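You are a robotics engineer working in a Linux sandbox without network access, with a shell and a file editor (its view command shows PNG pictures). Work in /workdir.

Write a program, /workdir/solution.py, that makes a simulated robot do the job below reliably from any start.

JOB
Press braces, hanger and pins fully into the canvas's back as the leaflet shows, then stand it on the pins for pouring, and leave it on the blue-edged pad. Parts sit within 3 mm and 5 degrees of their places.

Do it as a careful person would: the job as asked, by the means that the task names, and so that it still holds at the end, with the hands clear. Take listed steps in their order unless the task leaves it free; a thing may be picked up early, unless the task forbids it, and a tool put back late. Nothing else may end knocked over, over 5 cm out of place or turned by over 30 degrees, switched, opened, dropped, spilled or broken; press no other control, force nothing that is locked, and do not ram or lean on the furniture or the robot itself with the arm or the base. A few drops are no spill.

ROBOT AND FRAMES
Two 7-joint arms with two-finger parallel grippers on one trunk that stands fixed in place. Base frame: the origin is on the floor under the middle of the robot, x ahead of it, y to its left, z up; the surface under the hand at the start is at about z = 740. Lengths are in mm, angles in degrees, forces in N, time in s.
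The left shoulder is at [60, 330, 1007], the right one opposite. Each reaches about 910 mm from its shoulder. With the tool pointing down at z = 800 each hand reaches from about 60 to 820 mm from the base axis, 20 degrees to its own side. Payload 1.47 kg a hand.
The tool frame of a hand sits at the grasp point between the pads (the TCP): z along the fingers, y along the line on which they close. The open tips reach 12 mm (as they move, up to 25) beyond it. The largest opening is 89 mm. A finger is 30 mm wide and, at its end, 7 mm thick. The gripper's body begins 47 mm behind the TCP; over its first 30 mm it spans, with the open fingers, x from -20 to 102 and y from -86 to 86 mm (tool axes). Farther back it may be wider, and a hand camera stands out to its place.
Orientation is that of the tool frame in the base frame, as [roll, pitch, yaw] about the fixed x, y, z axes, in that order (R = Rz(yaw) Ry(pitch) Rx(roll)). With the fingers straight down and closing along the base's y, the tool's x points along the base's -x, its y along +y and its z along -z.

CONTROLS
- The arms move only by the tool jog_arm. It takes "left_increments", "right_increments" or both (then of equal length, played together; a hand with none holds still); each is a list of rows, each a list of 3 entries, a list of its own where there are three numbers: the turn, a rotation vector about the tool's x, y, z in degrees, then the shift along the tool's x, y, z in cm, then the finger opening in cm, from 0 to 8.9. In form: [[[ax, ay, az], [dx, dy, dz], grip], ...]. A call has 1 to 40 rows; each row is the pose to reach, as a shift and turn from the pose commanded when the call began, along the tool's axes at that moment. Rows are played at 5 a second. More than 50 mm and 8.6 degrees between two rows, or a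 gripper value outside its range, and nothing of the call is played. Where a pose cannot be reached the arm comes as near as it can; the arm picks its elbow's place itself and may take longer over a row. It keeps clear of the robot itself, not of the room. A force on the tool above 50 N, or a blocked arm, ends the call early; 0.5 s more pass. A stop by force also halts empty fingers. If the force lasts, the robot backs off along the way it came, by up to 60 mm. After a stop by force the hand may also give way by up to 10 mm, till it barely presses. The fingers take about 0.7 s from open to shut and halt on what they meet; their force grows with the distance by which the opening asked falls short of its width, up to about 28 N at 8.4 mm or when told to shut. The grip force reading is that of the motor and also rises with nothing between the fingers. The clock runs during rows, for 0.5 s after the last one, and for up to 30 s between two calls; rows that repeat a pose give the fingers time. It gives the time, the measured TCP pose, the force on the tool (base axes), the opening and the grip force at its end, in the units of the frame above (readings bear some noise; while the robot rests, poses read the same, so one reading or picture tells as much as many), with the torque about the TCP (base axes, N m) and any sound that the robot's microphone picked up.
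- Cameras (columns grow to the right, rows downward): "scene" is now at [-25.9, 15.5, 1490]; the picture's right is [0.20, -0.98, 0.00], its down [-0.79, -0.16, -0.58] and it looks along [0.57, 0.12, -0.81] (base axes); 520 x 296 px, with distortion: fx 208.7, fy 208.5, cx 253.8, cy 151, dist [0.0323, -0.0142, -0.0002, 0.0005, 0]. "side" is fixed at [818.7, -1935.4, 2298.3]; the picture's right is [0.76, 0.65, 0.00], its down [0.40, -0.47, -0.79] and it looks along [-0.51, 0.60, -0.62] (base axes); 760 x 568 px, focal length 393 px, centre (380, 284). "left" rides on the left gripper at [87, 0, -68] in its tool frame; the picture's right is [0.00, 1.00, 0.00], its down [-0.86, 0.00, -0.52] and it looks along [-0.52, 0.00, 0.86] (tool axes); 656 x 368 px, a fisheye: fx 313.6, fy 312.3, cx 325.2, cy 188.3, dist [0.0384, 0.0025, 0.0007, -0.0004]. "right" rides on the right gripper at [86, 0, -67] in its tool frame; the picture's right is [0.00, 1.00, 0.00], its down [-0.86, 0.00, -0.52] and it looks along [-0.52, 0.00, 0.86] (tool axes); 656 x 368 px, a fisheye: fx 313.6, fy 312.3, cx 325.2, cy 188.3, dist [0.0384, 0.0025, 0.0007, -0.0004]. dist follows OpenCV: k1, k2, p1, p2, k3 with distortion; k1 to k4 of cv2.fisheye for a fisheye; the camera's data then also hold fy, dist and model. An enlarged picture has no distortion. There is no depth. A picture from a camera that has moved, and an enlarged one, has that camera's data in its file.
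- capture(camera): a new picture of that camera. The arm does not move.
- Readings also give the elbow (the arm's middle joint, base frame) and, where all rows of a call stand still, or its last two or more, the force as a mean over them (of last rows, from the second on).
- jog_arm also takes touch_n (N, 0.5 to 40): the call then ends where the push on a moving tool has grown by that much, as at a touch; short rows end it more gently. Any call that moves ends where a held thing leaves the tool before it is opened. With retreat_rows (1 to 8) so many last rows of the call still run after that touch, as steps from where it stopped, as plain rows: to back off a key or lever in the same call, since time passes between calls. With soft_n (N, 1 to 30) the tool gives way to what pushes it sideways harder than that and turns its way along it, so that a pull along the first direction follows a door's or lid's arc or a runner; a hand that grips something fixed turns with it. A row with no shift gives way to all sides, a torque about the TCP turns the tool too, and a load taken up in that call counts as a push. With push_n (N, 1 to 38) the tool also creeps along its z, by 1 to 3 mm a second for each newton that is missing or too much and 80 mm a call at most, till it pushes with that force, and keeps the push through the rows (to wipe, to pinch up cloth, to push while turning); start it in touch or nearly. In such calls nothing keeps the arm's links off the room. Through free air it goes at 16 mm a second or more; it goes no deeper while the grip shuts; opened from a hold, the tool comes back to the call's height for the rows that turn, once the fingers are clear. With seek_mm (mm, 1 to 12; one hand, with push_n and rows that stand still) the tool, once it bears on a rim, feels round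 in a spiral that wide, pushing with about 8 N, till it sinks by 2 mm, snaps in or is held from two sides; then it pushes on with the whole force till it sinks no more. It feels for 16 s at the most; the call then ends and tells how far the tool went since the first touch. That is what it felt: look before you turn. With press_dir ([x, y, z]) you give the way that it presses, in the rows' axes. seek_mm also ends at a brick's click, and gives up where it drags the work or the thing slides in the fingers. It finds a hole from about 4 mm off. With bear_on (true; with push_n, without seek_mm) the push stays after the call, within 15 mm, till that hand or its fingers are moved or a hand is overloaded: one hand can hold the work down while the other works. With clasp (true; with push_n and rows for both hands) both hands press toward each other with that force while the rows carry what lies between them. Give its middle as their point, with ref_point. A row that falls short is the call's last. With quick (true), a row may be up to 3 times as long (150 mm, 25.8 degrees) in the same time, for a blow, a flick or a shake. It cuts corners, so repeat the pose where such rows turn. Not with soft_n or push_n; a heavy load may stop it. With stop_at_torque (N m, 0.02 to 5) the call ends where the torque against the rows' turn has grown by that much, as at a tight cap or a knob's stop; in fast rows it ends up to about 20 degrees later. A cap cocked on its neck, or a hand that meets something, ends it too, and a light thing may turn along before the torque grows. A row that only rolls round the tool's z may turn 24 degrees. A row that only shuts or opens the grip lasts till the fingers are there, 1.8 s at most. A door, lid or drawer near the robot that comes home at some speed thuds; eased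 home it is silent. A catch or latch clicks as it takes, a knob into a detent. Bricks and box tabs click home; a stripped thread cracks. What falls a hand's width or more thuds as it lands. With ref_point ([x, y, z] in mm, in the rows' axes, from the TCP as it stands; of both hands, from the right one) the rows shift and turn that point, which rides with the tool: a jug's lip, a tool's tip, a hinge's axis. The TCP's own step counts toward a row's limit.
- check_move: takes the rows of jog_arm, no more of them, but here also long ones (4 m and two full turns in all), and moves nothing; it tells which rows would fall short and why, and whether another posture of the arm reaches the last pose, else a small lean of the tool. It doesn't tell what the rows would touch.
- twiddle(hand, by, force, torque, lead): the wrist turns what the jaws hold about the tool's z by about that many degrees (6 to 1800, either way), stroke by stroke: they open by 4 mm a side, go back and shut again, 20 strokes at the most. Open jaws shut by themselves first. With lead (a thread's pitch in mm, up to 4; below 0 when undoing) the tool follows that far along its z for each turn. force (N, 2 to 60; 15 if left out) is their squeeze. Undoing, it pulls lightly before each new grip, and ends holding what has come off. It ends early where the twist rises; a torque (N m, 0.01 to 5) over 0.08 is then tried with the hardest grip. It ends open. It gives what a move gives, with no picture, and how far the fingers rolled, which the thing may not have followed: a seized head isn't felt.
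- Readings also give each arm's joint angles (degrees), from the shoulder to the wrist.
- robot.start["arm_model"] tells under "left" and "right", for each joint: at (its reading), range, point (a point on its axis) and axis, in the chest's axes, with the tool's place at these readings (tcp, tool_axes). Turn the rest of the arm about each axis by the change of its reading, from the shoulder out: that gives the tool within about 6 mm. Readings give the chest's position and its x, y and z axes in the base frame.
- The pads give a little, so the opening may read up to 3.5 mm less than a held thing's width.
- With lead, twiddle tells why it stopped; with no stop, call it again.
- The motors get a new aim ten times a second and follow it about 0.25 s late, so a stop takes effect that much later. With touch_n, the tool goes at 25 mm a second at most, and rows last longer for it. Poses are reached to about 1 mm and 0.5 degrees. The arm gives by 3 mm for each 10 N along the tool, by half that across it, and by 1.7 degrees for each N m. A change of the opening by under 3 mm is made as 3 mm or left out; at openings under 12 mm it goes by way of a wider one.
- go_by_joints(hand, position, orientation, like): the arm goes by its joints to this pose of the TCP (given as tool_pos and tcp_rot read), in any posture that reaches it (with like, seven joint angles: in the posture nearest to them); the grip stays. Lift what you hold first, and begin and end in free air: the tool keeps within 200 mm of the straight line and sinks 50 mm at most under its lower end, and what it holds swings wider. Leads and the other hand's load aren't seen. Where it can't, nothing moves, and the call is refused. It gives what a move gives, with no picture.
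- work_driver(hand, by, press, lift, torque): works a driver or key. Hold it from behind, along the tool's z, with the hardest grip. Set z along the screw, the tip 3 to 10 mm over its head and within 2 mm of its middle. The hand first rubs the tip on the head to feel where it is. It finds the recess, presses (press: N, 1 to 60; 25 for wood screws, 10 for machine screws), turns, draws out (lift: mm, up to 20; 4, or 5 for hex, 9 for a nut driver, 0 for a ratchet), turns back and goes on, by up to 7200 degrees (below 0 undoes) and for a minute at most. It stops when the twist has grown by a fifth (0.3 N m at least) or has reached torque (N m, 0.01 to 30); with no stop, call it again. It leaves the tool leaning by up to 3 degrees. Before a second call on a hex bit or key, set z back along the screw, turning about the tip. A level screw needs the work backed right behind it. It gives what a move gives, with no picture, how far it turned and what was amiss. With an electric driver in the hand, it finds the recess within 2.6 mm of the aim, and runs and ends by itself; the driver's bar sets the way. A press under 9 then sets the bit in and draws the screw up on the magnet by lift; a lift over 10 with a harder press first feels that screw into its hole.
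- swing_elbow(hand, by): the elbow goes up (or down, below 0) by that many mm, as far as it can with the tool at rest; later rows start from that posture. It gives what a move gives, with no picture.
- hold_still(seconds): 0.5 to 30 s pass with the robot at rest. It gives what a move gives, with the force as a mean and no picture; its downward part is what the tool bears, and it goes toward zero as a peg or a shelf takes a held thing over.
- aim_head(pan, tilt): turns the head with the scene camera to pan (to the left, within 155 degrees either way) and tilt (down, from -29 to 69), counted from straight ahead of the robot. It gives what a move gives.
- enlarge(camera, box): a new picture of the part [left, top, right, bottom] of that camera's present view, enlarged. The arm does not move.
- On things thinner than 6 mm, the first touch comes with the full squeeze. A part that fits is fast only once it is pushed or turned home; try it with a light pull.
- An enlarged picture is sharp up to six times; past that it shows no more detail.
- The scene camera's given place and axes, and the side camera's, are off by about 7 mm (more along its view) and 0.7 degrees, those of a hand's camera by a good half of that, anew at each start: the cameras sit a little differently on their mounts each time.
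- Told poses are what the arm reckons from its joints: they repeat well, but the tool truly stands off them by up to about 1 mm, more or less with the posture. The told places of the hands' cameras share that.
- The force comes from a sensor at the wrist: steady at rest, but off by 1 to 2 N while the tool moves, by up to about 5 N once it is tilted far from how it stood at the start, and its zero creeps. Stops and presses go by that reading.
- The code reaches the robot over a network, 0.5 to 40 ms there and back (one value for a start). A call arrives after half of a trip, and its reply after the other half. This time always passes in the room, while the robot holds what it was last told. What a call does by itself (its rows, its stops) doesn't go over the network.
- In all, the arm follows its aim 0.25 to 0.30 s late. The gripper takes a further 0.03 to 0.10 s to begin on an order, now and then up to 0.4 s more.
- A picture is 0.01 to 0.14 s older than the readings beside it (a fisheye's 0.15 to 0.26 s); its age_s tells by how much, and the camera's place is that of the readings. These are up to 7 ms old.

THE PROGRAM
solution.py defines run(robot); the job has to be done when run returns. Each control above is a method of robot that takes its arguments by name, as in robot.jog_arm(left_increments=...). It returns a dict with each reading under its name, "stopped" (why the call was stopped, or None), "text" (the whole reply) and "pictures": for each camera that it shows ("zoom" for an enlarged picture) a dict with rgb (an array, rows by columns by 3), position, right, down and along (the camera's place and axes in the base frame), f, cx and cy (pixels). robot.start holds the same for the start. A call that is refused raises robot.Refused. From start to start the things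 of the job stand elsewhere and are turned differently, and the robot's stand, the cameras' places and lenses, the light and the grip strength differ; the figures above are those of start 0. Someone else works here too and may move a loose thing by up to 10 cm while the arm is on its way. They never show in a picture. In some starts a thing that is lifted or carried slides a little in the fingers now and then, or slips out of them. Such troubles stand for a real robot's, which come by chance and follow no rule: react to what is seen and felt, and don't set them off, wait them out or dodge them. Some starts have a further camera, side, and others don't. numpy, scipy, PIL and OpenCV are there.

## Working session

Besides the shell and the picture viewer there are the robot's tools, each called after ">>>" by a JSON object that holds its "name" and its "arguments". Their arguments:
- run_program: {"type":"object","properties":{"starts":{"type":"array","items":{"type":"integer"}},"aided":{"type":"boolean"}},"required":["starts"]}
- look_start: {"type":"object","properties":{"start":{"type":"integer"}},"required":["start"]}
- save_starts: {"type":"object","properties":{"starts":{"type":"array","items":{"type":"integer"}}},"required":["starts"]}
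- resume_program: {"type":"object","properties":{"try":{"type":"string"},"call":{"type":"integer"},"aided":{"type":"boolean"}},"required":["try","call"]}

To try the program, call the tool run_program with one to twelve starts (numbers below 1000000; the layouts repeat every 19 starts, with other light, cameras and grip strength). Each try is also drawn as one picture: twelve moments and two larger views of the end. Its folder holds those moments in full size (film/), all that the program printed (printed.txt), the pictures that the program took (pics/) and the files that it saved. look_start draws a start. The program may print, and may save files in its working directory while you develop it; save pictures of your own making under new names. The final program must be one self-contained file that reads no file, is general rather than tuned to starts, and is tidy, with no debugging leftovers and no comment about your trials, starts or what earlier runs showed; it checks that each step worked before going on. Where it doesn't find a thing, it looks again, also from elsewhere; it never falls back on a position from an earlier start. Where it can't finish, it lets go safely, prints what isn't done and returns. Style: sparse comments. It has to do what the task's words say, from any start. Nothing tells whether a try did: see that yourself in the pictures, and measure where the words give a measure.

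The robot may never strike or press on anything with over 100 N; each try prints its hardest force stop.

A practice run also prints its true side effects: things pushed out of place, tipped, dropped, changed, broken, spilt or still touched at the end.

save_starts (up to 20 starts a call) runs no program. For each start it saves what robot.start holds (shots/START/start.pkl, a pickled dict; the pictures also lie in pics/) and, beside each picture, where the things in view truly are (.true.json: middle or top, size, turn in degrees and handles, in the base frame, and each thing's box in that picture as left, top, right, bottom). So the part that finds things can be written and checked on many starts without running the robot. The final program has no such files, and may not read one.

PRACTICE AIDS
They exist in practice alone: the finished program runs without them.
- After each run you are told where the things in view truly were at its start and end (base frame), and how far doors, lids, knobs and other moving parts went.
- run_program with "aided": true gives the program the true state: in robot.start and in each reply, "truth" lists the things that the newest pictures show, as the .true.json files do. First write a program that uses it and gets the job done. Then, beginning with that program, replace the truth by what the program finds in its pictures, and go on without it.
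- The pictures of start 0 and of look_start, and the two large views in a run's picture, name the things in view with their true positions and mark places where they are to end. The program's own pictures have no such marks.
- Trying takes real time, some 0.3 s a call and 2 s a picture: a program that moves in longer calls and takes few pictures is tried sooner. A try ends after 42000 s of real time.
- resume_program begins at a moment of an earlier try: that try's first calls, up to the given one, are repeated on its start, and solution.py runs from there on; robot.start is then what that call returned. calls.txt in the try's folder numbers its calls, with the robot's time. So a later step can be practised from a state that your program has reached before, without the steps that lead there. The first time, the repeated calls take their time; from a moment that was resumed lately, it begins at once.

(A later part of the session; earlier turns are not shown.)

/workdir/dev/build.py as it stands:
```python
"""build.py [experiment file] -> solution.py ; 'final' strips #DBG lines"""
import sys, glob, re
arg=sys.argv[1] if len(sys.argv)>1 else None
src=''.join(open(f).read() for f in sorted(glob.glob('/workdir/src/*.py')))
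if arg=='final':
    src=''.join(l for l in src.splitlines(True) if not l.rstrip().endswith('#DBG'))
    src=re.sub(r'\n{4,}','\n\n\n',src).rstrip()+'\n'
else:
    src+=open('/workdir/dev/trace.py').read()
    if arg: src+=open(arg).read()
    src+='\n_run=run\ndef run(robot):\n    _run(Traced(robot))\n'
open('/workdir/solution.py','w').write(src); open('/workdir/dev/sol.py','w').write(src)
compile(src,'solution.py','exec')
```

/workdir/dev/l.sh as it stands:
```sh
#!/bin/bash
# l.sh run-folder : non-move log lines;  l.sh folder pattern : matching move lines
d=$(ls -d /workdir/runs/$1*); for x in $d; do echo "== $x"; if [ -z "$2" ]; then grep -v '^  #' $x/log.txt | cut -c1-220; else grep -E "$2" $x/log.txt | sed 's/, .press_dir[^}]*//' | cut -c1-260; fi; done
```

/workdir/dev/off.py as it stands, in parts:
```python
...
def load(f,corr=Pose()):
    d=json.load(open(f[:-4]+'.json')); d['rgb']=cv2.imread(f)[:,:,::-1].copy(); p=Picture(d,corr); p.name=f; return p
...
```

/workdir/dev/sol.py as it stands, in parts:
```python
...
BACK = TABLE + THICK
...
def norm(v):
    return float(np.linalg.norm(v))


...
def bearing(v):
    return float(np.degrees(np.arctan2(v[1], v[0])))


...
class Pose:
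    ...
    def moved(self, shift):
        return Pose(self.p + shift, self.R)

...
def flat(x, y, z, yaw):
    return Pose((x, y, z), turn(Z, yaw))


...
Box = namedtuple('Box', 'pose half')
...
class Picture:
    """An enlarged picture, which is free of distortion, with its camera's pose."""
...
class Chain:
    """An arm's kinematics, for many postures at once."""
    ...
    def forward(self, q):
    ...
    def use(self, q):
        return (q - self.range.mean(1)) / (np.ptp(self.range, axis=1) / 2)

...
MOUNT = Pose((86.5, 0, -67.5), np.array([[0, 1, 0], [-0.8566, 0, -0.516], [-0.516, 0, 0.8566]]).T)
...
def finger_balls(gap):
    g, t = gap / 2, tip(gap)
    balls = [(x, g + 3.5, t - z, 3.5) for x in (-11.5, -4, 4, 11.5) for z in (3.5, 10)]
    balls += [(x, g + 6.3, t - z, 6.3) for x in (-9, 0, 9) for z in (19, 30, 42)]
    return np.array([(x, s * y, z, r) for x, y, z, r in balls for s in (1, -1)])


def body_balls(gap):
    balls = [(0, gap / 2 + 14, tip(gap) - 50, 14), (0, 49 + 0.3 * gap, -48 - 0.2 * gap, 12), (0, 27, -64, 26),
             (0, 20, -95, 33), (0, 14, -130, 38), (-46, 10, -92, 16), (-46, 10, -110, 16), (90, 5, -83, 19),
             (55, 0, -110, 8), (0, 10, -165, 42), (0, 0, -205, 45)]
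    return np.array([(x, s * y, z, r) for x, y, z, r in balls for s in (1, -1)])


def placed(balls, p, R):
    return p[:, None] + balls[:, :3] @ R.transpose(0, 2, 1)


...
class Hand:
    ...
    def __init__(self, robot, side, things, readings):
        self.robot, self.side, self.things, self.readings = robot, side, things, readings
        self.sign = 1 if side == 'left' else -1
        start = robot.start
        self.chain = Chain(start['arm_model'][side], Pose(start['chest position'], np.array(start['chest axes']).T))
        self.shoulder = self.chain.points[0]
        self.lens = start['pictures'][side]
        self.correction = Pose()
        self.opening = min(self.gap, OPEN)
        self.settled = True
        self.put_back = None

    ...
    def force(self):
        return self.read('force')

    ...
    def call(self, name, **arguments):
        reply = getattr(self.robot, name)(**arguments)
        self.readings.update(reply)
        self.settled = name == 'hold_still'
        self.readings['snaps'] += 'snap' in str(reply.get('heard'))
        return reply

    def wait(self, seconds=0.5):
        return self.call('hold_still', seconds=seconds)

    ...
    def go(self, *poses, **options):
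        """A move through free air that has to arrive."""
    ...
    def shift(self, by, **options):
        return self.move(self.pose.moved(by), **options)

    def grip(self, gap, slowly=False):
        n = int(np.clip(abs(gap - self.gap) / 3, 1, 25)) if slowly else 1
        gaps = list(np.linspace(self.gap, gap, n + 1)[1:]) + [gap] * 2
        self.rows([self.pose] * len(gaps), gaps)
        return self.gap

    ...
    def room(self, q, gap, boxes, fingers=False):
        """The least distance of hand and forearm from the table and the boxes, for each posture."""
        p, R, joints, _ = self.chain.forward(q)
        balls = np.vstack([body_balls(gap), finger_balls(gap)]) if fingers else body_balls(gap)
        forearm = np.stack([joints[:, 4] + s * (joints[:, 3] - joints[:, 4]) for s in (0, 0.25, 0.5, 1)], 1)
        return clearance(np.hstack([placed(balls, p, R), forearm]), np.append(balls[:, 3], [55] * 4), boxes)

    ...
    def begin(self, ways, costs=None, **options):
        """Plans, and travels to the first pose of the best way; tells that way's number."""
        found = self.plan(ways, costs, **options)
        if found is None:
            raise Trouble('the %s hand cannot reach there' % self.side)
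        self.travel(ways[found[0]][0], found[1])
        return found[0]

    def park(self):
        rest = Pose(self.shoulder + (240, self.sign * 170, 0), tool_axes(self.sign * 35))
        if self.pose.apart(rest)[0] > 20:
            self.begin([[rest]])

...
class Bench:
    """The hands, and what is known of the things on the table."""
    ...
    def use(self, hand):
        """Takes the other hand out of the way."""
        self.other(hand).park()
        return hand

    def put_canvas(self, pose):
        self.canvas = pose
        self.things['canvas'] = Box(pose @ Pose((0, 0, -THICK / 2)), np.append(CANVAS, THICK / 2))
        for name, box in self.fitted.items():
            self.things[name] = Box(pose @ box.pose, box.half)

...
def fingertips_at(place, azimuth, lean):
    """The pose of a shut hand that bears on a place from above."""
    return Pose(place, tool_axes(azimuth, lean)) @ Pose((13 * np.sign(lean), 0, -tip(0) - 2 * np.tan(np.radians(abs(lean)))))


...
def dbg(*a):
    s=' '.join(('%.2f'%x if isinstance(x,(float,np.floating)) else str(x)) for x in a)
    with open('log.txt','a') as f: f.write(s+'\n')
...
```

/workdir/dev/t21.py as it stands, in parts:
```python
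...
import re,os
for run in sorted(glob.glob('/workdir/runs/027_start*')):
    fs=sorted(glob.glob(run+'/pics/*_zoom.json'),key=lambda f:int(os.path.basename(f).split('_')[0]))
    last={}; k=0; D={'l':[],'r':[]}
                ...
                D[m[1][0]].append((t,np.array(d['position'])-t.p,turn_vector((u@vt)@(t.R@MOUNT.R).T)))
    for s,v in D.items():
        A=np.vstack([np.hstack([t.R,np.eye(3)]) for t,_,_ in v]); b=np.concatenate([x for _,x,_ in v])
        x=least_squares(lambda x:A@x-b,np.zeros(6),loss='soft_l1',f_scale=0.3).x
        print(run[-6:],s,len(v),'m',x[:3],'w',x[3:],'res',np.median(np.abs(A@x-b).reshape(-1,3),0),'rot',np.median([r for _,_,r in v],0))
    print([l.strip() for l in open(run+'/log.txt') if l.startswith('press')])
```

```bash
cd /workdir/dev && sed -i 's/    for s,v in D.items():/    for s,v in [(s,v) for s,v in D.items() if len(v)>8]:/; s#runs/027_start\*#runs/0[12]*_start*#; s/print(run\[-6:\]/print(run[-11:]/' t21.py && sed -i 's/^    print(\[l.strip.*/    P=[l.split()[1][0]+l.split()[3][0]+l.split()[-1] for l in open(run+"\/log.txt") if l.startswith("press")]; P and print("   ",P)/' t21.py && sed -i 's/^    fs=sorted/    if not os.path.exists(run+"\/log.txt") or "RESUMED" in open(run+"\/log.txt").read(): continue\n    fs=sorted/' t21.py && python3 t21.py 2>&1 | cut -c1-150 | tail -50
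```

```text
/010_start0 r 10 m [ 85.84  -0.23 -66.42] w [-0.32 -0.91  1.1 ] res [0.26 0.12 0.23] rot [-0.14  0.12  0.08]
010_start11 l 15 m [ 86.46   0.08 -67.68] w [-0.07  0.06 -0.39] res [0.08 0.13 0.1 ] rot [ 0.09  0.01 -0.07]
010_start11 r 10 m [ 86.39  -0.05 -67.34] w [ 0.41 -0.68  1.29] res [0.09 0.07 0.13] rot [ 0.04  0.06 -0.1 ]
010_start12 r 10 m [ 86.15   0.01 -66.87] w [-0.68 -0.5   1.7 ] res [0.13 0.15 0.17] rot [0.01 0.06 0.05]
010_start13 r 10 m [ 86.85   0.08 -68.43] w [-0.53  0.78  0.23] res [0.13 0.13 0.26] rot [-0.02  0.   -0.06]
010_start14 r 10 m [ 86.37  -0.01 -67.52] w [-0.66  0.23  1.05] res [0.16 0.13 0.14] rot [ 0.02  0.13 -0.02]
010_start16 r 10 m [ 86.09   0.08 -67.06] w [-0.02  0.86  1.81] res [0.14 0.12 0.23] rot [ 0.    0.06 -0.02]
010_start17 r 10 m [ 86.38  -0.32 -67.49] w [ 0.16 -0.74  0.94] res [0.12 0.14 0.14] rot [-0.08  0.06  0.06]
010_start24 r 10 m [ 86.83  -0.27 -67.69] w [0.04 0.34 0.66] res [0.14 0.19 0.24] rot [0.02 0.12 0.02]
/010_start4 r 17 m [ 86.6    0.04 -67.52] w [0.57 0.17 1.04] res [0.13 0.13 0.35] rot [-0.1   0.03  0.03]
/010_start6 r 10 m [ 86.31  -0.1  -67.04] w [-1.02  0.14  1.48] res [0.18 0.15 0.18] rot [-0.07  0.1  -0.03]
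/010_start7 r 10 m [ 86.62   0.07 -67.84] w [-0.28 -0.84  0.95] res [0.16 0.13 0.14] rot [-0.01  0.14 -0.07]
/010_start8 r 10 m [ 86.75   0.06 -67.66] w [-0.06 -0.68  0.74] res [0.13 0.13 0.2 ] rot [-0.01  0.07  0.03]
011_start10 l 17 m [ 86.54  -0.   -67.62] w [ 0.   -0.03 -0.53] res [0.12 0.16 0.23] rot [-0.02  0.12 -0.  ]
011_start10 r 10 m [ 86.63   0.08 -67.61] w [0.59 0.43 1.07] res [0.04 0.06 0.14] rot [-0.07  0.13 -0.01]
Traceback (most recent call last):
  File "/workdir/dev/t21.py", line 12, in <module>
    d=json.load(open(fs[k])); k+=1
                     ~~^^^
IndexError: list index out of range
```

```bash
cd /workdir && grep -h -B1 -A1 REFUSED runs/*/log.txt | sed 's/ F \[[^]]*\]//' | cut -c1-250; grep -h -o "would meet[^;]*;" runs/*/log.txt | sort | uniq -c; grep -c crowded runs/02*/log.txt; python3 - <<'E'
import pickle,numpy as np
s=pickle.load(open('/workdir/shots/0/start.pkl','rb'))
for h in('left','right'):
    m=s['arm_model'][h]; print(h,m['range'],np.round(m['point']).tolist(),np.round(m['axis'],2).tolist(),m['at'])
E
```

```text
  #42 53s go_ l [476.4, 71.6, 1050.6] [-170.2, -55.9, -74.7] g 88.80 q [4, -22, 17, 140, 79, 40, -104]   
   REFUSED go_by_joints it found no way there; nothing moved
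  #43 55s jog l [385.7, 225.6, 934.5] [179.8, -56.2, -18.0] g 88.80 q [2, -47, 37, 171, 134, 8, -106]   
--
  #44 56s go_ l [460.9, 12.6, 1052.8] [-171.3, -57.3, -81.7] g 88.80 q [4, -17, 23, 136, 81, 42, -106]   
   REFUSED go_by_joints it found no way there; nothing moved
  #45 58s jog l [390.9, 176.4, 929.1] [179.9, -55.9, -25.2] g 88.80 q [0, -41, 42, 167, 138, 12, -113]   
--
  #42 54s go_ l [448.7, 39.1, 1044.1] [-169.7, -56.0, -80.0] g 88.90 q [9, -22, 17, 142, 81, 39, -106]   
   REFUSED go_by_joints it found no way there; nothing moved
  #43 56s jog l [371.1, 199.9, 930.4] [179.7, -56.0, -22.5] g 88.90 q [8, -47, 36, 172, 136, 7, -109]   
--
  #41 52s go_ l [476.7, 71.4, 1050.4] [-169.7, -56.0, -75.4] g 88.80 q [4, -21, 17, 140, 79, 40, -105]   
   REFUSED go_by_joints it found no way there; nothing moved
  #42 55s jog l [385.2, 224.2, 935.0] [179.9, -56.1, -18.1] g 88.80 q [2, -47, 38, 171, 133, 8, -105]   
--
  #566 727s go_ r [665.2, -294.9, 916.6] [146.9, 0.1, 56.9] g 22.30 q [7, 16, 0, 114, -44, 31, -15]   
   REFUSED go_by_joints it found no way there; nothing moved
  #567 728s jog r [611.0, -183.4, 897.0] [143.4, -26.3, 85.4] g 22.30 q [-29, 16, 37, 137, -31, -13, -41]   
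   REFUSED go_by_joints it found no way there; nothing moved
  #568 731s jog r [361.4, -120.3, 939.9] [178.6, -64.1, 91.5] g 22.30 q [-98, 83, 91, 161, -36, 33, -59]   
--
  #796 1052s jog r [405.3, -7.4, 967.7] [-179.8, 84.9, 179.7] g 55.60 q [55, 0, 15, 147, -104, 75, -32]   
   REFUSED go_by_joints it found no way there; nothing moved
  #797 1054s jog r [133.1, 65.8, 1137.4] [104.9, 49.1, 132.7] g 55.60 q [77, -38, 28, 148, -74, 60, -30]   right hand out of reach, approached as far as the arm can: row 9 (row 9: the arm would meet the robot's body; short by 12.0 mm and 2.0 degrees)
--
  #858 1143s jog r [405.6, -7.5, 967.4] [-177.0, 85.2, -177.8] g 55.90 q [55, 0, 15, 147, -104, 76, -32]   
   REFUSED go_by_joints it found no way there; nothing moved
  #859 1146s jog r [148.8, 63.9, 1127.2] [106.4, 51.1, 132.1] g 55.90 q [76, -36, 27, 148, -75, 60, -30]   right hand out of reach, approached as far as the arm can: row 9 (row 9: the arm would meet the robot's body; short by 28.0 mm and 4.0 degrees)
--
  #924 1238s jog r [403.6, -5.7, 967.7] [176.4, 85.0, 175.9] g 55.90 q [56, 0, 14, 147, -104, 75, -32]   
   REFUSED go_by_joints it found no way there; nothing moved
  #925 1240s jog r [135.2, 65.5, 1135.4] [105.7, 49.3, 132.9] g 55.90 q [78, -37, 27, 148, -74, 60, -30]   right hand out of reach, approached as far as the arm can: row 9 (row 9: the arm would meet the robot's body; short by 17.0 mm and 2.0 degrees)
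--
  #989 1332s jog r [405.5, -7.9, 967.6] [-179.1, 84.9, -179.4] g 55.90 q [55, 0, 14, 147, -104, 75, -32]   
   REFUSED go_by_joints it found no way there; nothing moved
  #990 1335s jog r [134.8, 66.6, 1138.7] [105.4, 49.0, 133.0] g 55.90 q [78, -37, 26, 147, -74, 60, -30]   right hand out of reach, approached as far as the arm can: row 9 (row 9: the arm would meet the robot's body; short by 12.0 mm and 2.0 degrees)
--
  #1054 1427s jog r [404.4, -7.1, 968.4] [177.3, 84.5, 176.7] g 55.60 q [54, 0, 16, 147, -104, 75, -32]   
   REFUSED go_by_joints it found no way there; nothing moved
  #1055 1430s jog r [139.4, 65.0, 1129.4] [105.7, 50.6, 132.6] g 55.60 q [76, -37, 28, 148, -74, 60, -30]   right hand out of reach, approached as far as the arm can: row 9 (row 9: the arm would meet the robot's body; short by 22.0 mm and 3.0 degrees
--
  #1116 1518s jog r [400.5, -9.0, 967.9] [179.8, 85.1, 179.6] g 55.90 q [55, -1, 16, 148, -104, 76, -32]   
   REFUSED go_by_joints it found no way there; nothing moved
  #1117 1521s jog r [134.9, 62.9, 1129.8] [105.6, 50.1, 132.8] g 55.90 q [79, -37, 26, 148, -74, 62, -29]   right hand out of reach, approached as far as the arm can: row 9 (row 9: the arm would meet the robot's body; short by 40.0 mm and 6.0 degrees
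     17 would meet the robot's body;
runs/020_start10/log.txt:0
runs/021_start10/log.txt:0
runs/022_start10/log.txt:0
runs/023_start10/log.txt:0
runs/024_start10/log.txt:0
runs/025_start10/log.txt:0
runs/026_start10/log.txt:0
runs/027_start0/log.txt:0
runs/027_start1/log.txt:0
runs/027_start2/log.txt:0
runs/027_start3/log.txt:1
runs/028_start2/log.txt:0
runs/029_start2/log.txt:0
left [[-175.0, 175.0], [-116.0, 118.0], [-175.0, 175.0], [-3.0, 181.0], [-175.0, 175.0], [-95.0, 178.0], [-175.0, 175.0]] [[60.0, 330.0, 0.0], [60.0, 330.0, 0.0], [26.0, 458.0, 262.0], [76.0, 447.0, 273.0], [407.0, 331.0, 258.0], [407.0, 331.0, 258.0], [476.0, 300.0, 161.0]] [[0.0, 0.0, -1.0], [0.97, 0.26, 0.0], [0.12, -0.44, -0.89], [0.29, 0.88, -0.39], [-0.88, 0.4, 0.25], [0.41, 0.91, -0.0], [0.0, 0.0, 1.0]] [75.04, -26.82, -59.79, 119.72, -23.64, 75.79, -155.63]
right [[-175.0, 175.0], [-116.0, 118.0], [-175.0, 175.0], [-3.0, 181.0], [-175.0, 175.0], [-95.0, 178.0], [-175.0, 175.0]] [[60.0, -330.0, 0.0], [60.0, -330.0, 0.0], [48.0, -430.0, 275.0], [92.0, -404.0, 286.0], [378.0, -201.0, 262.0], [378.0, -201.0, 262.0], [437.0, -154.0, 165.0]] [[0.0, 0.0, 1.0], [-0.99, 0.12, 0.0], [-0.04, -0.34, 0.94], [-0.54, 0.8, 0.27], [0.75, 0.6, -0.28], [-0.63, 0.78, -0.0], [0.0, -0.0, -1.0]] [83.2, -20.18, -50.69, 119.95, -16.15, 73.79, -141.08]
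```

View /workdir/start0/pics/000_side.png

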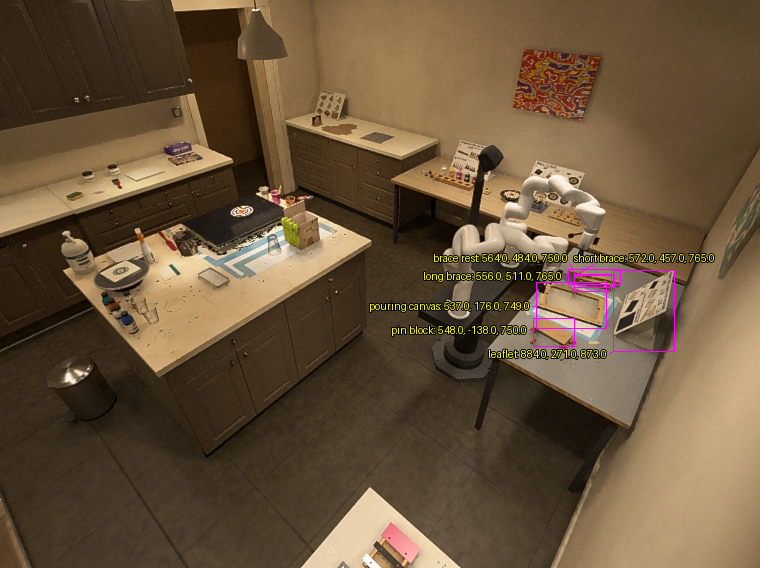

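```bash
cd /workdir && cat > dev/exp_a.py <<'E'
def run(robot):
    import pickle
    b=Bench(robot); h=b.right; b.left.park(); h.park()
    b.things['leaflet']=Box(Pose((900,0,900)),np.array([150,900,200.]))
    rng=np.random.default_rng(1); D=[]
    lo=np.array([-60,-80,-100,90,-160,-90,-165]); hi=np.array([80,70,100,176,160,120,165])
    goal=None
    while len(D)<330:
        q0=h.joints
        if goal is None or np.abs(goal-q0).max()<10: goal=rng.uniform(lo,hi)
        d=goal-q0; q=q0+d*min(1,rng.uniform(15,45)/np.abs(d).max())
        Q=np.linspace(q0,q,6)
        P=h.chain.forward(Q)[0]
        if h.room(Q,89,list(b.things.values()),True)[1:].min()<70 or P[:,1].max()>200 or P[:,0].min()<-50: goal=None; continue
        p,R=(a[0] for a in h.chain.forward(q[None])[:2])
        try:
            r=h.call('go_by_joints',hand='right',position=p.tolist(),like=q.tolist(),orientation=Rotation.from_matrix(R).as_euler('xyz',degrees=True).tolist())
            D.append((q0,q,h.joints,r['stopped']))
        except robot.Refused as e:
            D.append((q0,q,None,str(e))); goal=None
    pickle.dump((D,robot.start['arm_model'],robot.start['chest position'],robot.start['chest axes']),open('walk.pkl','wb'))
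E
python3 dev/build.py dev/exp_a.py
```

```text
(no output)
```

>>> {"name": "run_program", "arguments": {"starts": [0], "aided": true}}

```text
start 0: the program ran to its end; ended at 473 s after 338 calls; force stops 0; side effects: none; picture: runs/030_start0/film.png
truly, at the start (base frame, mm): blue-edged pad top [555.0, 170.0, 740.0], turned -90.0 degrees; pouring canvas middle [537.0, 176.0, 749.0], turned 12.0 degrees; long brace middle [556.0, 511.0, 765.0], turned 17.0 degrees; short brace middle [572.0, 457.0, 765.0], turned -73.0 degrees; sawtooth hanger middle [658.0, -286.0, 746.0], turned 73.0 degrees; red push pin middle [465.0, -203.0, 750.0], turned -89.0 degrees; red push pin middle [653.0, -155.0, 750.0], turned -53.0 degrees; red push pin middle [625.0, -220.0, 750.0], turned -75.0 degrees; red push pin middle [493.0, -286.0, 750.0], turned -97.0 degrees; pin block middle [548.0, -138.0, 750.0], turned -97.0 degrees; brace rest middle [564.0, 484.0, 750.0], turned -73.0 degrees; leaflet middle [884.0, 271.0, 873.0], turned -85.0 degrees
truly, at the end (base frame, mm): blue-edged pad top [555.0, 170.0, 740.0], turned -90.0 degrees; pouring canvas middle [537.0, 176.0, 749.0], turned 12.0 degrees; long brace middle [556.0, 511.0, 765.0], turned 17.0 degrees; short brace middle [572.0, 457.0, 765.0], turned -73.0 degrees; sawtooth hanger middle [658.0, -286.0, 746.0], turned 73.0 degrees; red push pin middle [465.0, -203.0, 750.0], turned -89.0 degrees; red push pin middle [653.0, -155.0, 750.0], turned -53.0 degrees; red push pin middle [625.0, -220.0, 750.0], turned -75.0 degrees; red push pin middle [493.0, -286.0, 750.0], turned -97.0 degrees; brace rest middle [564.0, 484.0, 750.0], turned -73.0 degrees
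```

```bash
cd /workdir && cat > dev/t22.py <<'E'
from off import *
import pickle
D,m,cp,ca=pickle.load(open('/workdir/runs/030_start0/walk.pkl','rb'))
ch=Chain(m['right'],Pose(cp,np.array(ca).T))
def seg(P,a,b):
    d=b-a; s=np.clip((P-a)@d/(d@d),0,1); return np.linalg.norm(P-a-s[:,None]*d,axis=1)
balls=np.vstack([body_balls(89),finger_balls(89)])
rows=[]
for q0,q,got,why in D:
    p,R,J,_=ch.forward(q[None]); P=placed(balls,p,R)[0]; J=J[0]; r=balls[:,3]
    low=balls[:,2]>-150
    col=(seg(P,J[0]-Z*267,J[0])-r).min(); up=(seg(P,J[0],J[2])-r).min(); fo=(seg(P[low],J[3],J[4])-r[low]).min()
    mast=(seg(P,np.array([-30,0,700.]),np.array([-30,0,1500.]))-r).min()
    dev=None if got is None else np.abs(got-q).max().round()
    rows.append((got is None,dev,q.round().astype(int).tolist(),np.round([col,up,fo,mast]).astype(int).tolist(),np.abs(q-q0).max().round(),why))
print(sum(r[0] for r in rows),len(rows),set(r[-1] for r in rows))
for r in rows:
    if r[0] or r[1]>12: print(r[:5])
ok=np.array([r[3] for r in rows if not r[0] and r[1]<=12]); print(np.sort(ok,0)[:6].T); Q=np.array([r[2] for r in rows if not r[0] and r[1]<=12]); print(Q.min(0),Q.max(0)); print(np.percentile([r[1] for r in rows if not r[0]],[50,90,99]))
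E
cd dev && python3 t22.py
```

```text
9 330 {None, 'it found no way there; nothing moved'}
(True, None, [-21, -55, 93, 134, -121, 41, 90], [356, 355, 94, 144], np.float64(29.0))
(True, None, [32, -15, 73, 144, 99, -18, 14], [282, 280, 100, 33], np.float64(14.0))
(True, None, [52, -31, 48, 126, -42, 93, -121], [274, 274, 95, -29], np.float64(40.0))
(True, None, [-23, -38, 65, 154, -119, 79, 109], [279, 279, 95, 320], np.float64(27.0))
(True, None, [45, -45, 21, 126, -6, -34, -25], [432, 375, 99, 45], np.float64(23.0))
(True, None, [-16, -26, 11, 170, -159, -56, 73], [41, 47, 94, 237], np.float64(40.0))
(False, np.float64(36.0), [-55, -60, 61, 142, -91, 56, -122], [332, 332, 96, 416], np.float64(34.0))
(False, np.float64(36.0), [-55, -60, 61, 142, -91, 56, -122], [332, 332, 96, 416], np.float64(36.0))
(False, np.float64(35.0), [-55, -60, 61, 142, -91, 56, -122], [332, 332, 96, 416], np.float64(36.0))
(False, np.float64(35.0), [-55, -60, 61, 142, -91, 56, -122], [332, 332, 96, 416], np.float64(35.0))
(False, np.float64(35.0), [-55, -60, 61, 142, -91, 56, -122], [332, 332, 96, 416], np.float64(35.0))
(False, np.float64(35.0), [-55, -60, 61, 142, -91, 56, -122], [332, 332, 96, 416], np.float64(35.0))
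(False, np.float64(28.0), [-47, -53, 57, 142, -95, 64, -123], [331, 331, 96, 408], np.float64(27.0))
(True, None, [38, -2, 52, 132, -12, 37, 0], [398, 396, 102, 90], np.float64(31.0))
(True, None, [53, -15, 53, 110, 129, -31, 159], [387, 339, 99, -35], np.float64(26.0))
(True, None, [40, -14, 76, 149, -101, 57, 24], [296, 297, 99, -10], np.float64(28.0))
[[136 136 151 167 172 174]
 [136 151 158 174 179 182]
 [ 86  89  92  93  93  94]
 [-15  29  35  51  52  57]]
[ -56  -74  -92   94 -136  -87 -163] [ 77  48  93 170 160 114 160]
[ 1.  5. 35.]
```

```bash
cd /workdir && cat > dev/exp_a.py <<'E'
def run(robot):
    b=Bench(robot)
    c=[t for t in robot.start['truth'] if t['name']=='pouring canvas'][0]
    b.put_canvas(flat(*c['centre'][:2],BACK,c['yaw']))
    b.things['leaflet']=Box(Pose((c['centre'][0]+380,0,900)),np.array([150,900,200.]))
    spots=[b.canvas(p) for p in ((-158,0,0),(-158,60,0))]
    for h in (b.left,b.right):
        b.use(h); h.grip(0); out=[]
        for spot in spots:
            pose=fingertips_at(spot,bearing(spot-h.shoulder),0)
            h.begin([[pose.moved(40*Z)]]); h.go(pose.moved(6*Z)); h.wait()
            f0=h.force[2]; zs=[]
            for k in range(12):
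                h.shift(-Z*1.0); h.wait()
                zs.append((h.pose.p[2]-pose.p[2],h.force[2]-f0))
                if zs[-1][1]>6: break
            h.shift(8*Z); h.wait()
            r=robot.enlarge(camera=h.side,box=[248,191,390,332]); p=Picture(r['pictures']['zoom'])
            dbg(h.side,'w',p.told.p-h.pose(MOUNT.p),np.array(zs[-4:]).round(2).tolist())
E
python3 dev/build.py dev/exp_a.py
```

```text
(no output)
```

>>> {"name": "run_program", "arguments": {"starts": [2,12,16], "aided": true}}

```text
start 2: the program ran to its end; ended at 110 s after 114 calls; force stops 0; side effects: none; picture: runs/031_start2/film.png
truly, at the start (base frame, mm): blue-edged pad top [505.0, 20.0, 740.0], turned -90.0 degrees; pouring canvas middle [497.0, 17.0, 749.0], turned -6.0 degrees; long brace middle [413.0, 376.0, 765.0], turned 1.0 degrees; short brace middle [414.0, 320.0, 765.0], turned -89.0 degrees; sawtooth hanger middle [634.0, -292.0, 746.0], turned -119.0 degrees; red push pin middle [591.0, -378.0, 750.0], turned -71.0 degrees; red push pin middle [337.0, -270.0, 750.0], turned -157.0 degrees; red push pin middle [535.0, -386.0, 750.0], turned -62.0 degrees; red push pin middle [441.0, -428.0, 750.0], turned -139.0 degrees; brace rest middle [414.0, 348.0, 750.0], turned -89.0 degrees; pin block middle [480.0, -295.0, 750.0], turned -90.0 degrees; leaflet middle [832.0, 23.0, 873.0], turned -88.0 degrees
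truly, at the end (base frame, mm): blue-edged pad top [505.0, 20.0, 740.0], turned -90.0 degrees; pouring canvas middle [497.0, 17.0, 749.0], turned -6.0 degrees; long brace middle [413.0, 376.0, 765.0], turned 1.0 degrees; short brace middle [414.0, 320.0, 765.0], turned -89.0 degrees; sawtooth hanger middle [634.0, -292.0, 746.0], turned -119.0 degrees; red push pin middle [591.0, -378.0, 750.0], turned -71.0 degrees; red push pin middle [337.0, -270.0, 750.0], turned -157.0 degrees; red push pin middle [535.0, -386.0, 750.0], turned -62.0 degrees; red push pin middle [441.0, -428.0, 750.0], turned -139.0 degrees; brace rest middle [414.0, 348.0, 750.0], turned -89.0 degrees; pin block middle [480.0, -295.0, 750.0], turned -90.0 degrees

start 12: the program crashed; ended at 75 s after 70 calls; force stops 0; side effects: none; picture: runs/031_start12/film.png
truly, at the start (base frame, mm): blue-edged pad top [605.0, 20.0, 740.0], turned -90.0 degrees; pouring canvas middle [641.0, 31.0, 749.0], turned -105.0 degrees; long brace middle [692.0, 359.0, 765.0], turned -1.0 degrees; short brace middle [692.0, 303.0, 765.0], turned -91.0 degrees; sawtooth hanger middle [467.0, -253.0, 746.0], turned 110.0 degrees; red push pin middle [466.0, -315.0, 750.0], turned -177.0 degrees; red push pin middle [653.0, -430.0, 750.0], turned -87.0 degrees; red push pin middle [421.0, -385.0, 750.0], turned -173.0 degrees; red push pin middle [534.0, -401.0, 756.0], turned -98.0 degrees; pin block middle [569.0, -338.0, 750.0], turned -104.0 degrees; brace rest middle [692.0, 331.0, 750.0], turned -91.0 degrees
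truly, at the end (base frame, mm): blue-edged pad top [605.0, 20.0, 740.0], turned -90.0 degrees; pouring canvas middle [641.0, 31.0, 749.0], turned -105.0 degrees; long brace middle [692.0, 359.0, 765.0], turned -1.0 degrees; short brace middle [692.0, 303.0, 765.0], turned -91.0 degrees; sawtooth hanger middle [467.0, -253.0, 746.0], turned 110.0 degrees; red push pin middle [466.0, -315.0, 750.0], turned -177.0 degrees; red push pin middle [653.0, -430.0, 750.0], turned -87.0 degrees; red push pin middle [421.0, -385.0, 750.0], turned -173.0 degrees; red push pin middle [534.0, -401.0, 756.0], turned -98.0 degrees; pin block middle [569.0, -338.0, 750.0], turned -104.0 degrees
Traceback (most recent call last):
  File "solution.py", line 2064, in run
    _run(Traced(robot))
    ~~~~^^^^^^^^^^^^^^^
  File "solution.py", line 2052, in run
    h.begin([[pose.moved(40*Z)]]); h.go(pose.moved(6*Z)); h.wait()
    ~~~~~~~^^^^^^^^^^^^^^^^^^^^^^
  File "solution.py", line 495, in begin
    raise Trouble('the %s hand cannot reach there' % self.side)
<run_path>.Trouble: the right hand cannot reach there

start 16: the program crashed; ended at 63 s after 63 calls; force stops 0; side effects: none; picture: runs/031_start16/film.png
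truly, at the start (base frame, mm): blue-edged pad top [555.0, 20.0, 740.0], turned -90.0 degrees; pouring canvas middle [582.0, 75.0, 749.0], turned -94.0 degrees; long brace middle [496.0, 398.0, 765.0], turned 12.0 degrees; short brace middle [507.0, 343.0, 765.0], turned -78.0 degrees; sawtooth hanger middle [776.0, -264.0, 746.0], turned -3.0 degrees; red push pin middle [557.0, -363.0, 750.0], turned 109.0 degrees; red push pin middle [438.0, -310.0, 770.0], turned -1.0 degrees; red push pin middle [401.0, -302.0, 750.0], turned 73.0 degrees; red push pin middle [651.0, -244.0, 750.0], turned 150.0 degrees; pin block middle [530.0, -295.0, 750.0], turned -90.0 degrees; brace rest middle [501.0, 370.0, 750.0], turned -78.0 degrees
truly, at the end (base frame, mm): blue-edged pad top [555.0, 20.0, 740.0], turned -90.0 degrees; pouring canvas middle [582.0, 75.0, 749.0], turned -94.0 degrees; long brace middle [496.0, 398.0, 765.0], turned 12.0 degrees; short brace middle [507.0, 343.0, 765.0], turned -78.0 degrees; sawtooth hanger middle [776.0, -264.0, 746.0], turned -3.0 degrees; red push pin middle [557.0, -363.0, 750.0], turned 109.0 degrees; red push pin middle [438.0, -310.0, 770.0], turned -1.0 degrees; red push pin middle [401.0, -302.0, 750.0], turned 73.0 degrees; red push pin middle [651.0, -244.0, 750.0], turned 150.0 degrees; brace rest middle [501.0, 370.0, 750.0], turned -78.0 degrees; pin block middle [530.0, -295.0, 750.0], turned -90.0 degrees
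Traceback (most recent call last):
  File "solution.py", line 2064, in run
    _run(Traced(robot))
    ~~~~^^^^^^^^^^^^^^^
  File "solution.py", line 2052, in run
    h.begin([[pose.moved(40*Z)]]); h.go(pose.moved(6*Z)); h.wait()
    ~~~~~~~^^^^^^^^^^^^^^^^^^^^^^
  File "solution.py", line 495, in begin
    raise Trouble('the %s hand cannot reach there' % self.side)
<run_path>.Trouble: the right hand cannot reach there
```

```bash
cd /workdir && dev/l.sh 031
```

```text
== /workdir/runs/031_start12
left w [-0.12 -0.19 -0.3 ] [[0.53, 2.0], [0.53, 3.7], [0.53, 5.4], [0.53, 6.6]]
left w [ 0.15  0.05 -0.2 ] [[0.53, 2.5], [0.53, 4.0], [0.53, 4.9], [0.53, 6.6]]
== /workdir/runs/031_start16
left w [ 0.12  0.08 -0.2 ] [[1.03, 0.0], [0.63, 1.5], [0.63, 4.5], [0.63, 6.4]]
left w [ 0.08 -0.1  -0.35] [[0.53, 2.5], [0.53, 4.2], [0.53, 5.9], [0.43, 7.6]]
== /workdir/runs/031_start2
left w [ 0.33  0.11 -0.55] [[0.33, 0.3], [0.23, 2.2], [0.23, 4.8], [0.23, 7.4]]
left w [ 0.18  0.04 -0.65] [[0.13, 1.8], [0.13, 3.2], [0.13, 5.8], [0.13, 8.3]]
right w [ 1.06 -0.62  1.3 ] [[0.43, 3.4], [0.33, 3.0], [0.33, 5.4], [0.33, 7.9]]
right w [ 0.81 -0.65  1.3 ] [[0.53, -0.1], [0.23, 2.6], [0.23, 4.6], [0.23, 6.8]]
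```

```bash
cd /workdir && awk '/TROUBLE fitting the fourth/{f=1} f' runs/027_start2/log.txt | grep -E '^(pin|take pin|TROUBLE)' | cut -c1-230 | awk '!/^pin/ || $NF>0.2' | head -60; cat > dev/t22.py <<'E'
from off import *
import pickle
D,m,cp,ca=pickle.load(open('/workdir/runs/030_start0/walk.pkl','rb'))
ch=Chain(m['right'],Pose(cp,np.array(ca).T))
balls=np.vstack([body_balls(89),finger_balls(89)])
for x0 in (-30,-60,-90,-120,-150):
  a,b=[],[]
  for q0,q,got,why in D:
    if got is not None: q=got
    p,R,J,_=ch.forward(q[None]); P=placed(balls,p,R)[0]; J=J[0]; r=balls[:,3]
    P=np.vstack([P,[J[4]+s*(J[3]-J[4]) for s in np.linspace(0,1,6)],J[6]]); r=np.append(r,[55]*7)
    (a if got is None else b).append((np.hypot(P[:,0]-x0,P[:,1])-r).min())
  print(x0,np.sort(a).round(),np.sort(b)[:8].round())
E
cd dev; python3 t22.py
```

```text
TROUBLE fitting the fourth pin the pin 3 did not snap home call 760
pin [ 357.22 -186.55  783.57] 94.80 3.33 0.33
pin [ 597.06 -182.06  775.84] -46.29 0.63 0.82
pin [506.68  67.73 756.61] 24.74 96.37 0.80
pin [ 607.12 -192.31  757.38] -46.57 94.23 0.33
pin [356.59 132.   782.37] -160.00 5.75 0.52
pin [ 594.74 -178.17  779.43] -15.40 5.62 0.54
pin [506.43  67.59 757.07] 24.91 95.35 0.81
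pin [505.84  67.47 755.94] 25.42 102.71 0.65
take pin [ 607.12 -192.31  757.38] [ 617.49 -202.68  766.77] (19.333925862592327, 9.876479206162873) -0.18 width 22.40 <[ 620.9 -206.8  773.9] [180.   39.2 -46.6]>
TROUBLE fitting the fourth pin the pin is not where it was call 825
pin [ 386.88 -112.3   778.63] -142.60 1.99 0.71
pin [537.57 135.97 757.15] 25.16 95.03 0.82
pin [ 635.49 -120.16  753.03] -37.70 119.41 0.22
pin [537.3  135.84 757.46] -151.60 97.37 0.38
pin [ 624.14 -110.75  781.71] -168.45 0.87 0.38
pin [385.62 203.65 774.96] 133.61 0.44 0.83
pin [ 653.11 -128.83  749.44] -18.63 115.81 0.21
pin [537.03 135.73 757.14] 25.62 97.59 0.75
pin [ 385.89 -112.73  777.56] -94.69 1.32 0.75
pin [537.33 136.06 756.6 ] 25.56 94.97 0.76
pin [ 617.37 -107.45  787.23] 7.24 6.72 0.23
pin [ 623.38 -109.83  783.9 ] 142.28 1.56 0.36
pin [385.2  203.78 774.76] -104.30 0.24 0.83
pin [536.83 135.91 756.18] 24.68 93.87 0.73
pin [536.39 135.66 756.29] 25.09 95.51 0.66
pin [ 385.89 -112.89  776.49] -124.08 1.21 0.80
pin [537.41 136.15 757.09] 25.19 95.10 0.79
pin [ 623.81 -109.98  782.84] -166.53 0.51 0.33
pin [385.14 204.29 774.14] 154.51 0.49 0.85
pin [536.83 135.93 756.97] 25.68 96.57 0.75
pin [ 385.99 -112.28  778.52] -116.89 0.82 0.80
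pin [536.98 135.79 757.05] 25.63 97.07 0.84
pin [ 618.49 -107.73  786.78] 2.76 9.50 0.30
pin [537.82 135.76 757.76] -160.80 111.38 0.30
pin [353.55 231.1  741.18] 152.22 109.37 0.22
pin [385.25 203.62 774.92] 163.50 0.64 0.83
pin [ 650.19 -127.59  751.55] 167.70 75.00 0.23
pin [536.75 135.63 757.09] 25.77 97.26 0.75
pin [536.56 135.61 756.95] 26.34 99.12 0.71
take pin [ 618.49 -107.73  786.78] [ 618.22 -106.84  807.95] (23.06897610049475, 18.953439890765647) -0.11 width 22.40 <[ 602.8 -107.6  805.2] [179.2 -55.5   0.7]>
TROUBLE fitting the fourth pin the pin is not where it was call 966
TROUBLE fitting the fourth pin the left hand did not get to its place (out of reach) call 990
pin [ 621.23 -144.39  780.05] 155.09 4.12 0.68
pin [533.43  86.73 757.12] 16.09 98.13 0.77
pin [ 636.51 -152.1   754.22] -34.59 91.29 0.38
pin [381.37 176.87 774.2 ] -117.34 0.37 0.83
pin [ 619.94 -139.81  778.23] -9.37 1.50 0.62
pin [532.63  86.42 757.33] 16.23 100.48 0.62
pin [546.8   98.21 757.3 ] -113.81 85.40 0.23
take pin [ 636.51 -152.1   754.22] [ 651.53 -162.07  769.66] (26.232955912385993, 11.81107046259928) -0.32 width 22.40 <[ 650.8 -165.   771.5] [-170.1   35.9  -28.9]>
TROUBLE fitting the fourth pin the pin is not where it was call 1037
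pin [495.43 138.45 756.33] 19.60 97.47 0.77
pin [584.94 -90.17 774.67] -79.64 0.73 0.76
pin [347.38 -86.85 785.28] 171.07 7.37 0.27
pin [345.23 223.65 780.66] 71.70 4.75 0.49
pin [495.39 138.39 756.56] 19.20 96.88 0.80
pin [584.93 -90.15 774.84] -104.15 0.49 0.77
pin [347.05 -87.06 784.46] 165.34 6.71 0.30
pin [344.77 224.77 778.39] 78.86 2.20 0.65
-30 [-35. -29. -22. -19.   9.  36.  37. 149. 237.] [-17.  -5.  15.  24.  29.  34.  35.  39.]
-60 [-38. -17. -14. -13.  27.  49.  65. 157. 246.] [12. 22. 44. 54. 58. 59. 61. 64.]
-90 [-46. -21.  -1.   8.  50.  70.  94. 166. 252.] [42. 51. 66. 73. 84. 85. 89. 91.]
-120 [-32.  -7.  14.  34.  69.  95. 124. 175. 261.] [ 71.  80.  81. 103. 104. 104. 110. 114.]
-150 [ -3.  19.  37.  63.  88. 122. 154. 183. 272.] [ 98. 100. 110. 112. 115. 132. 136. 137.]
```

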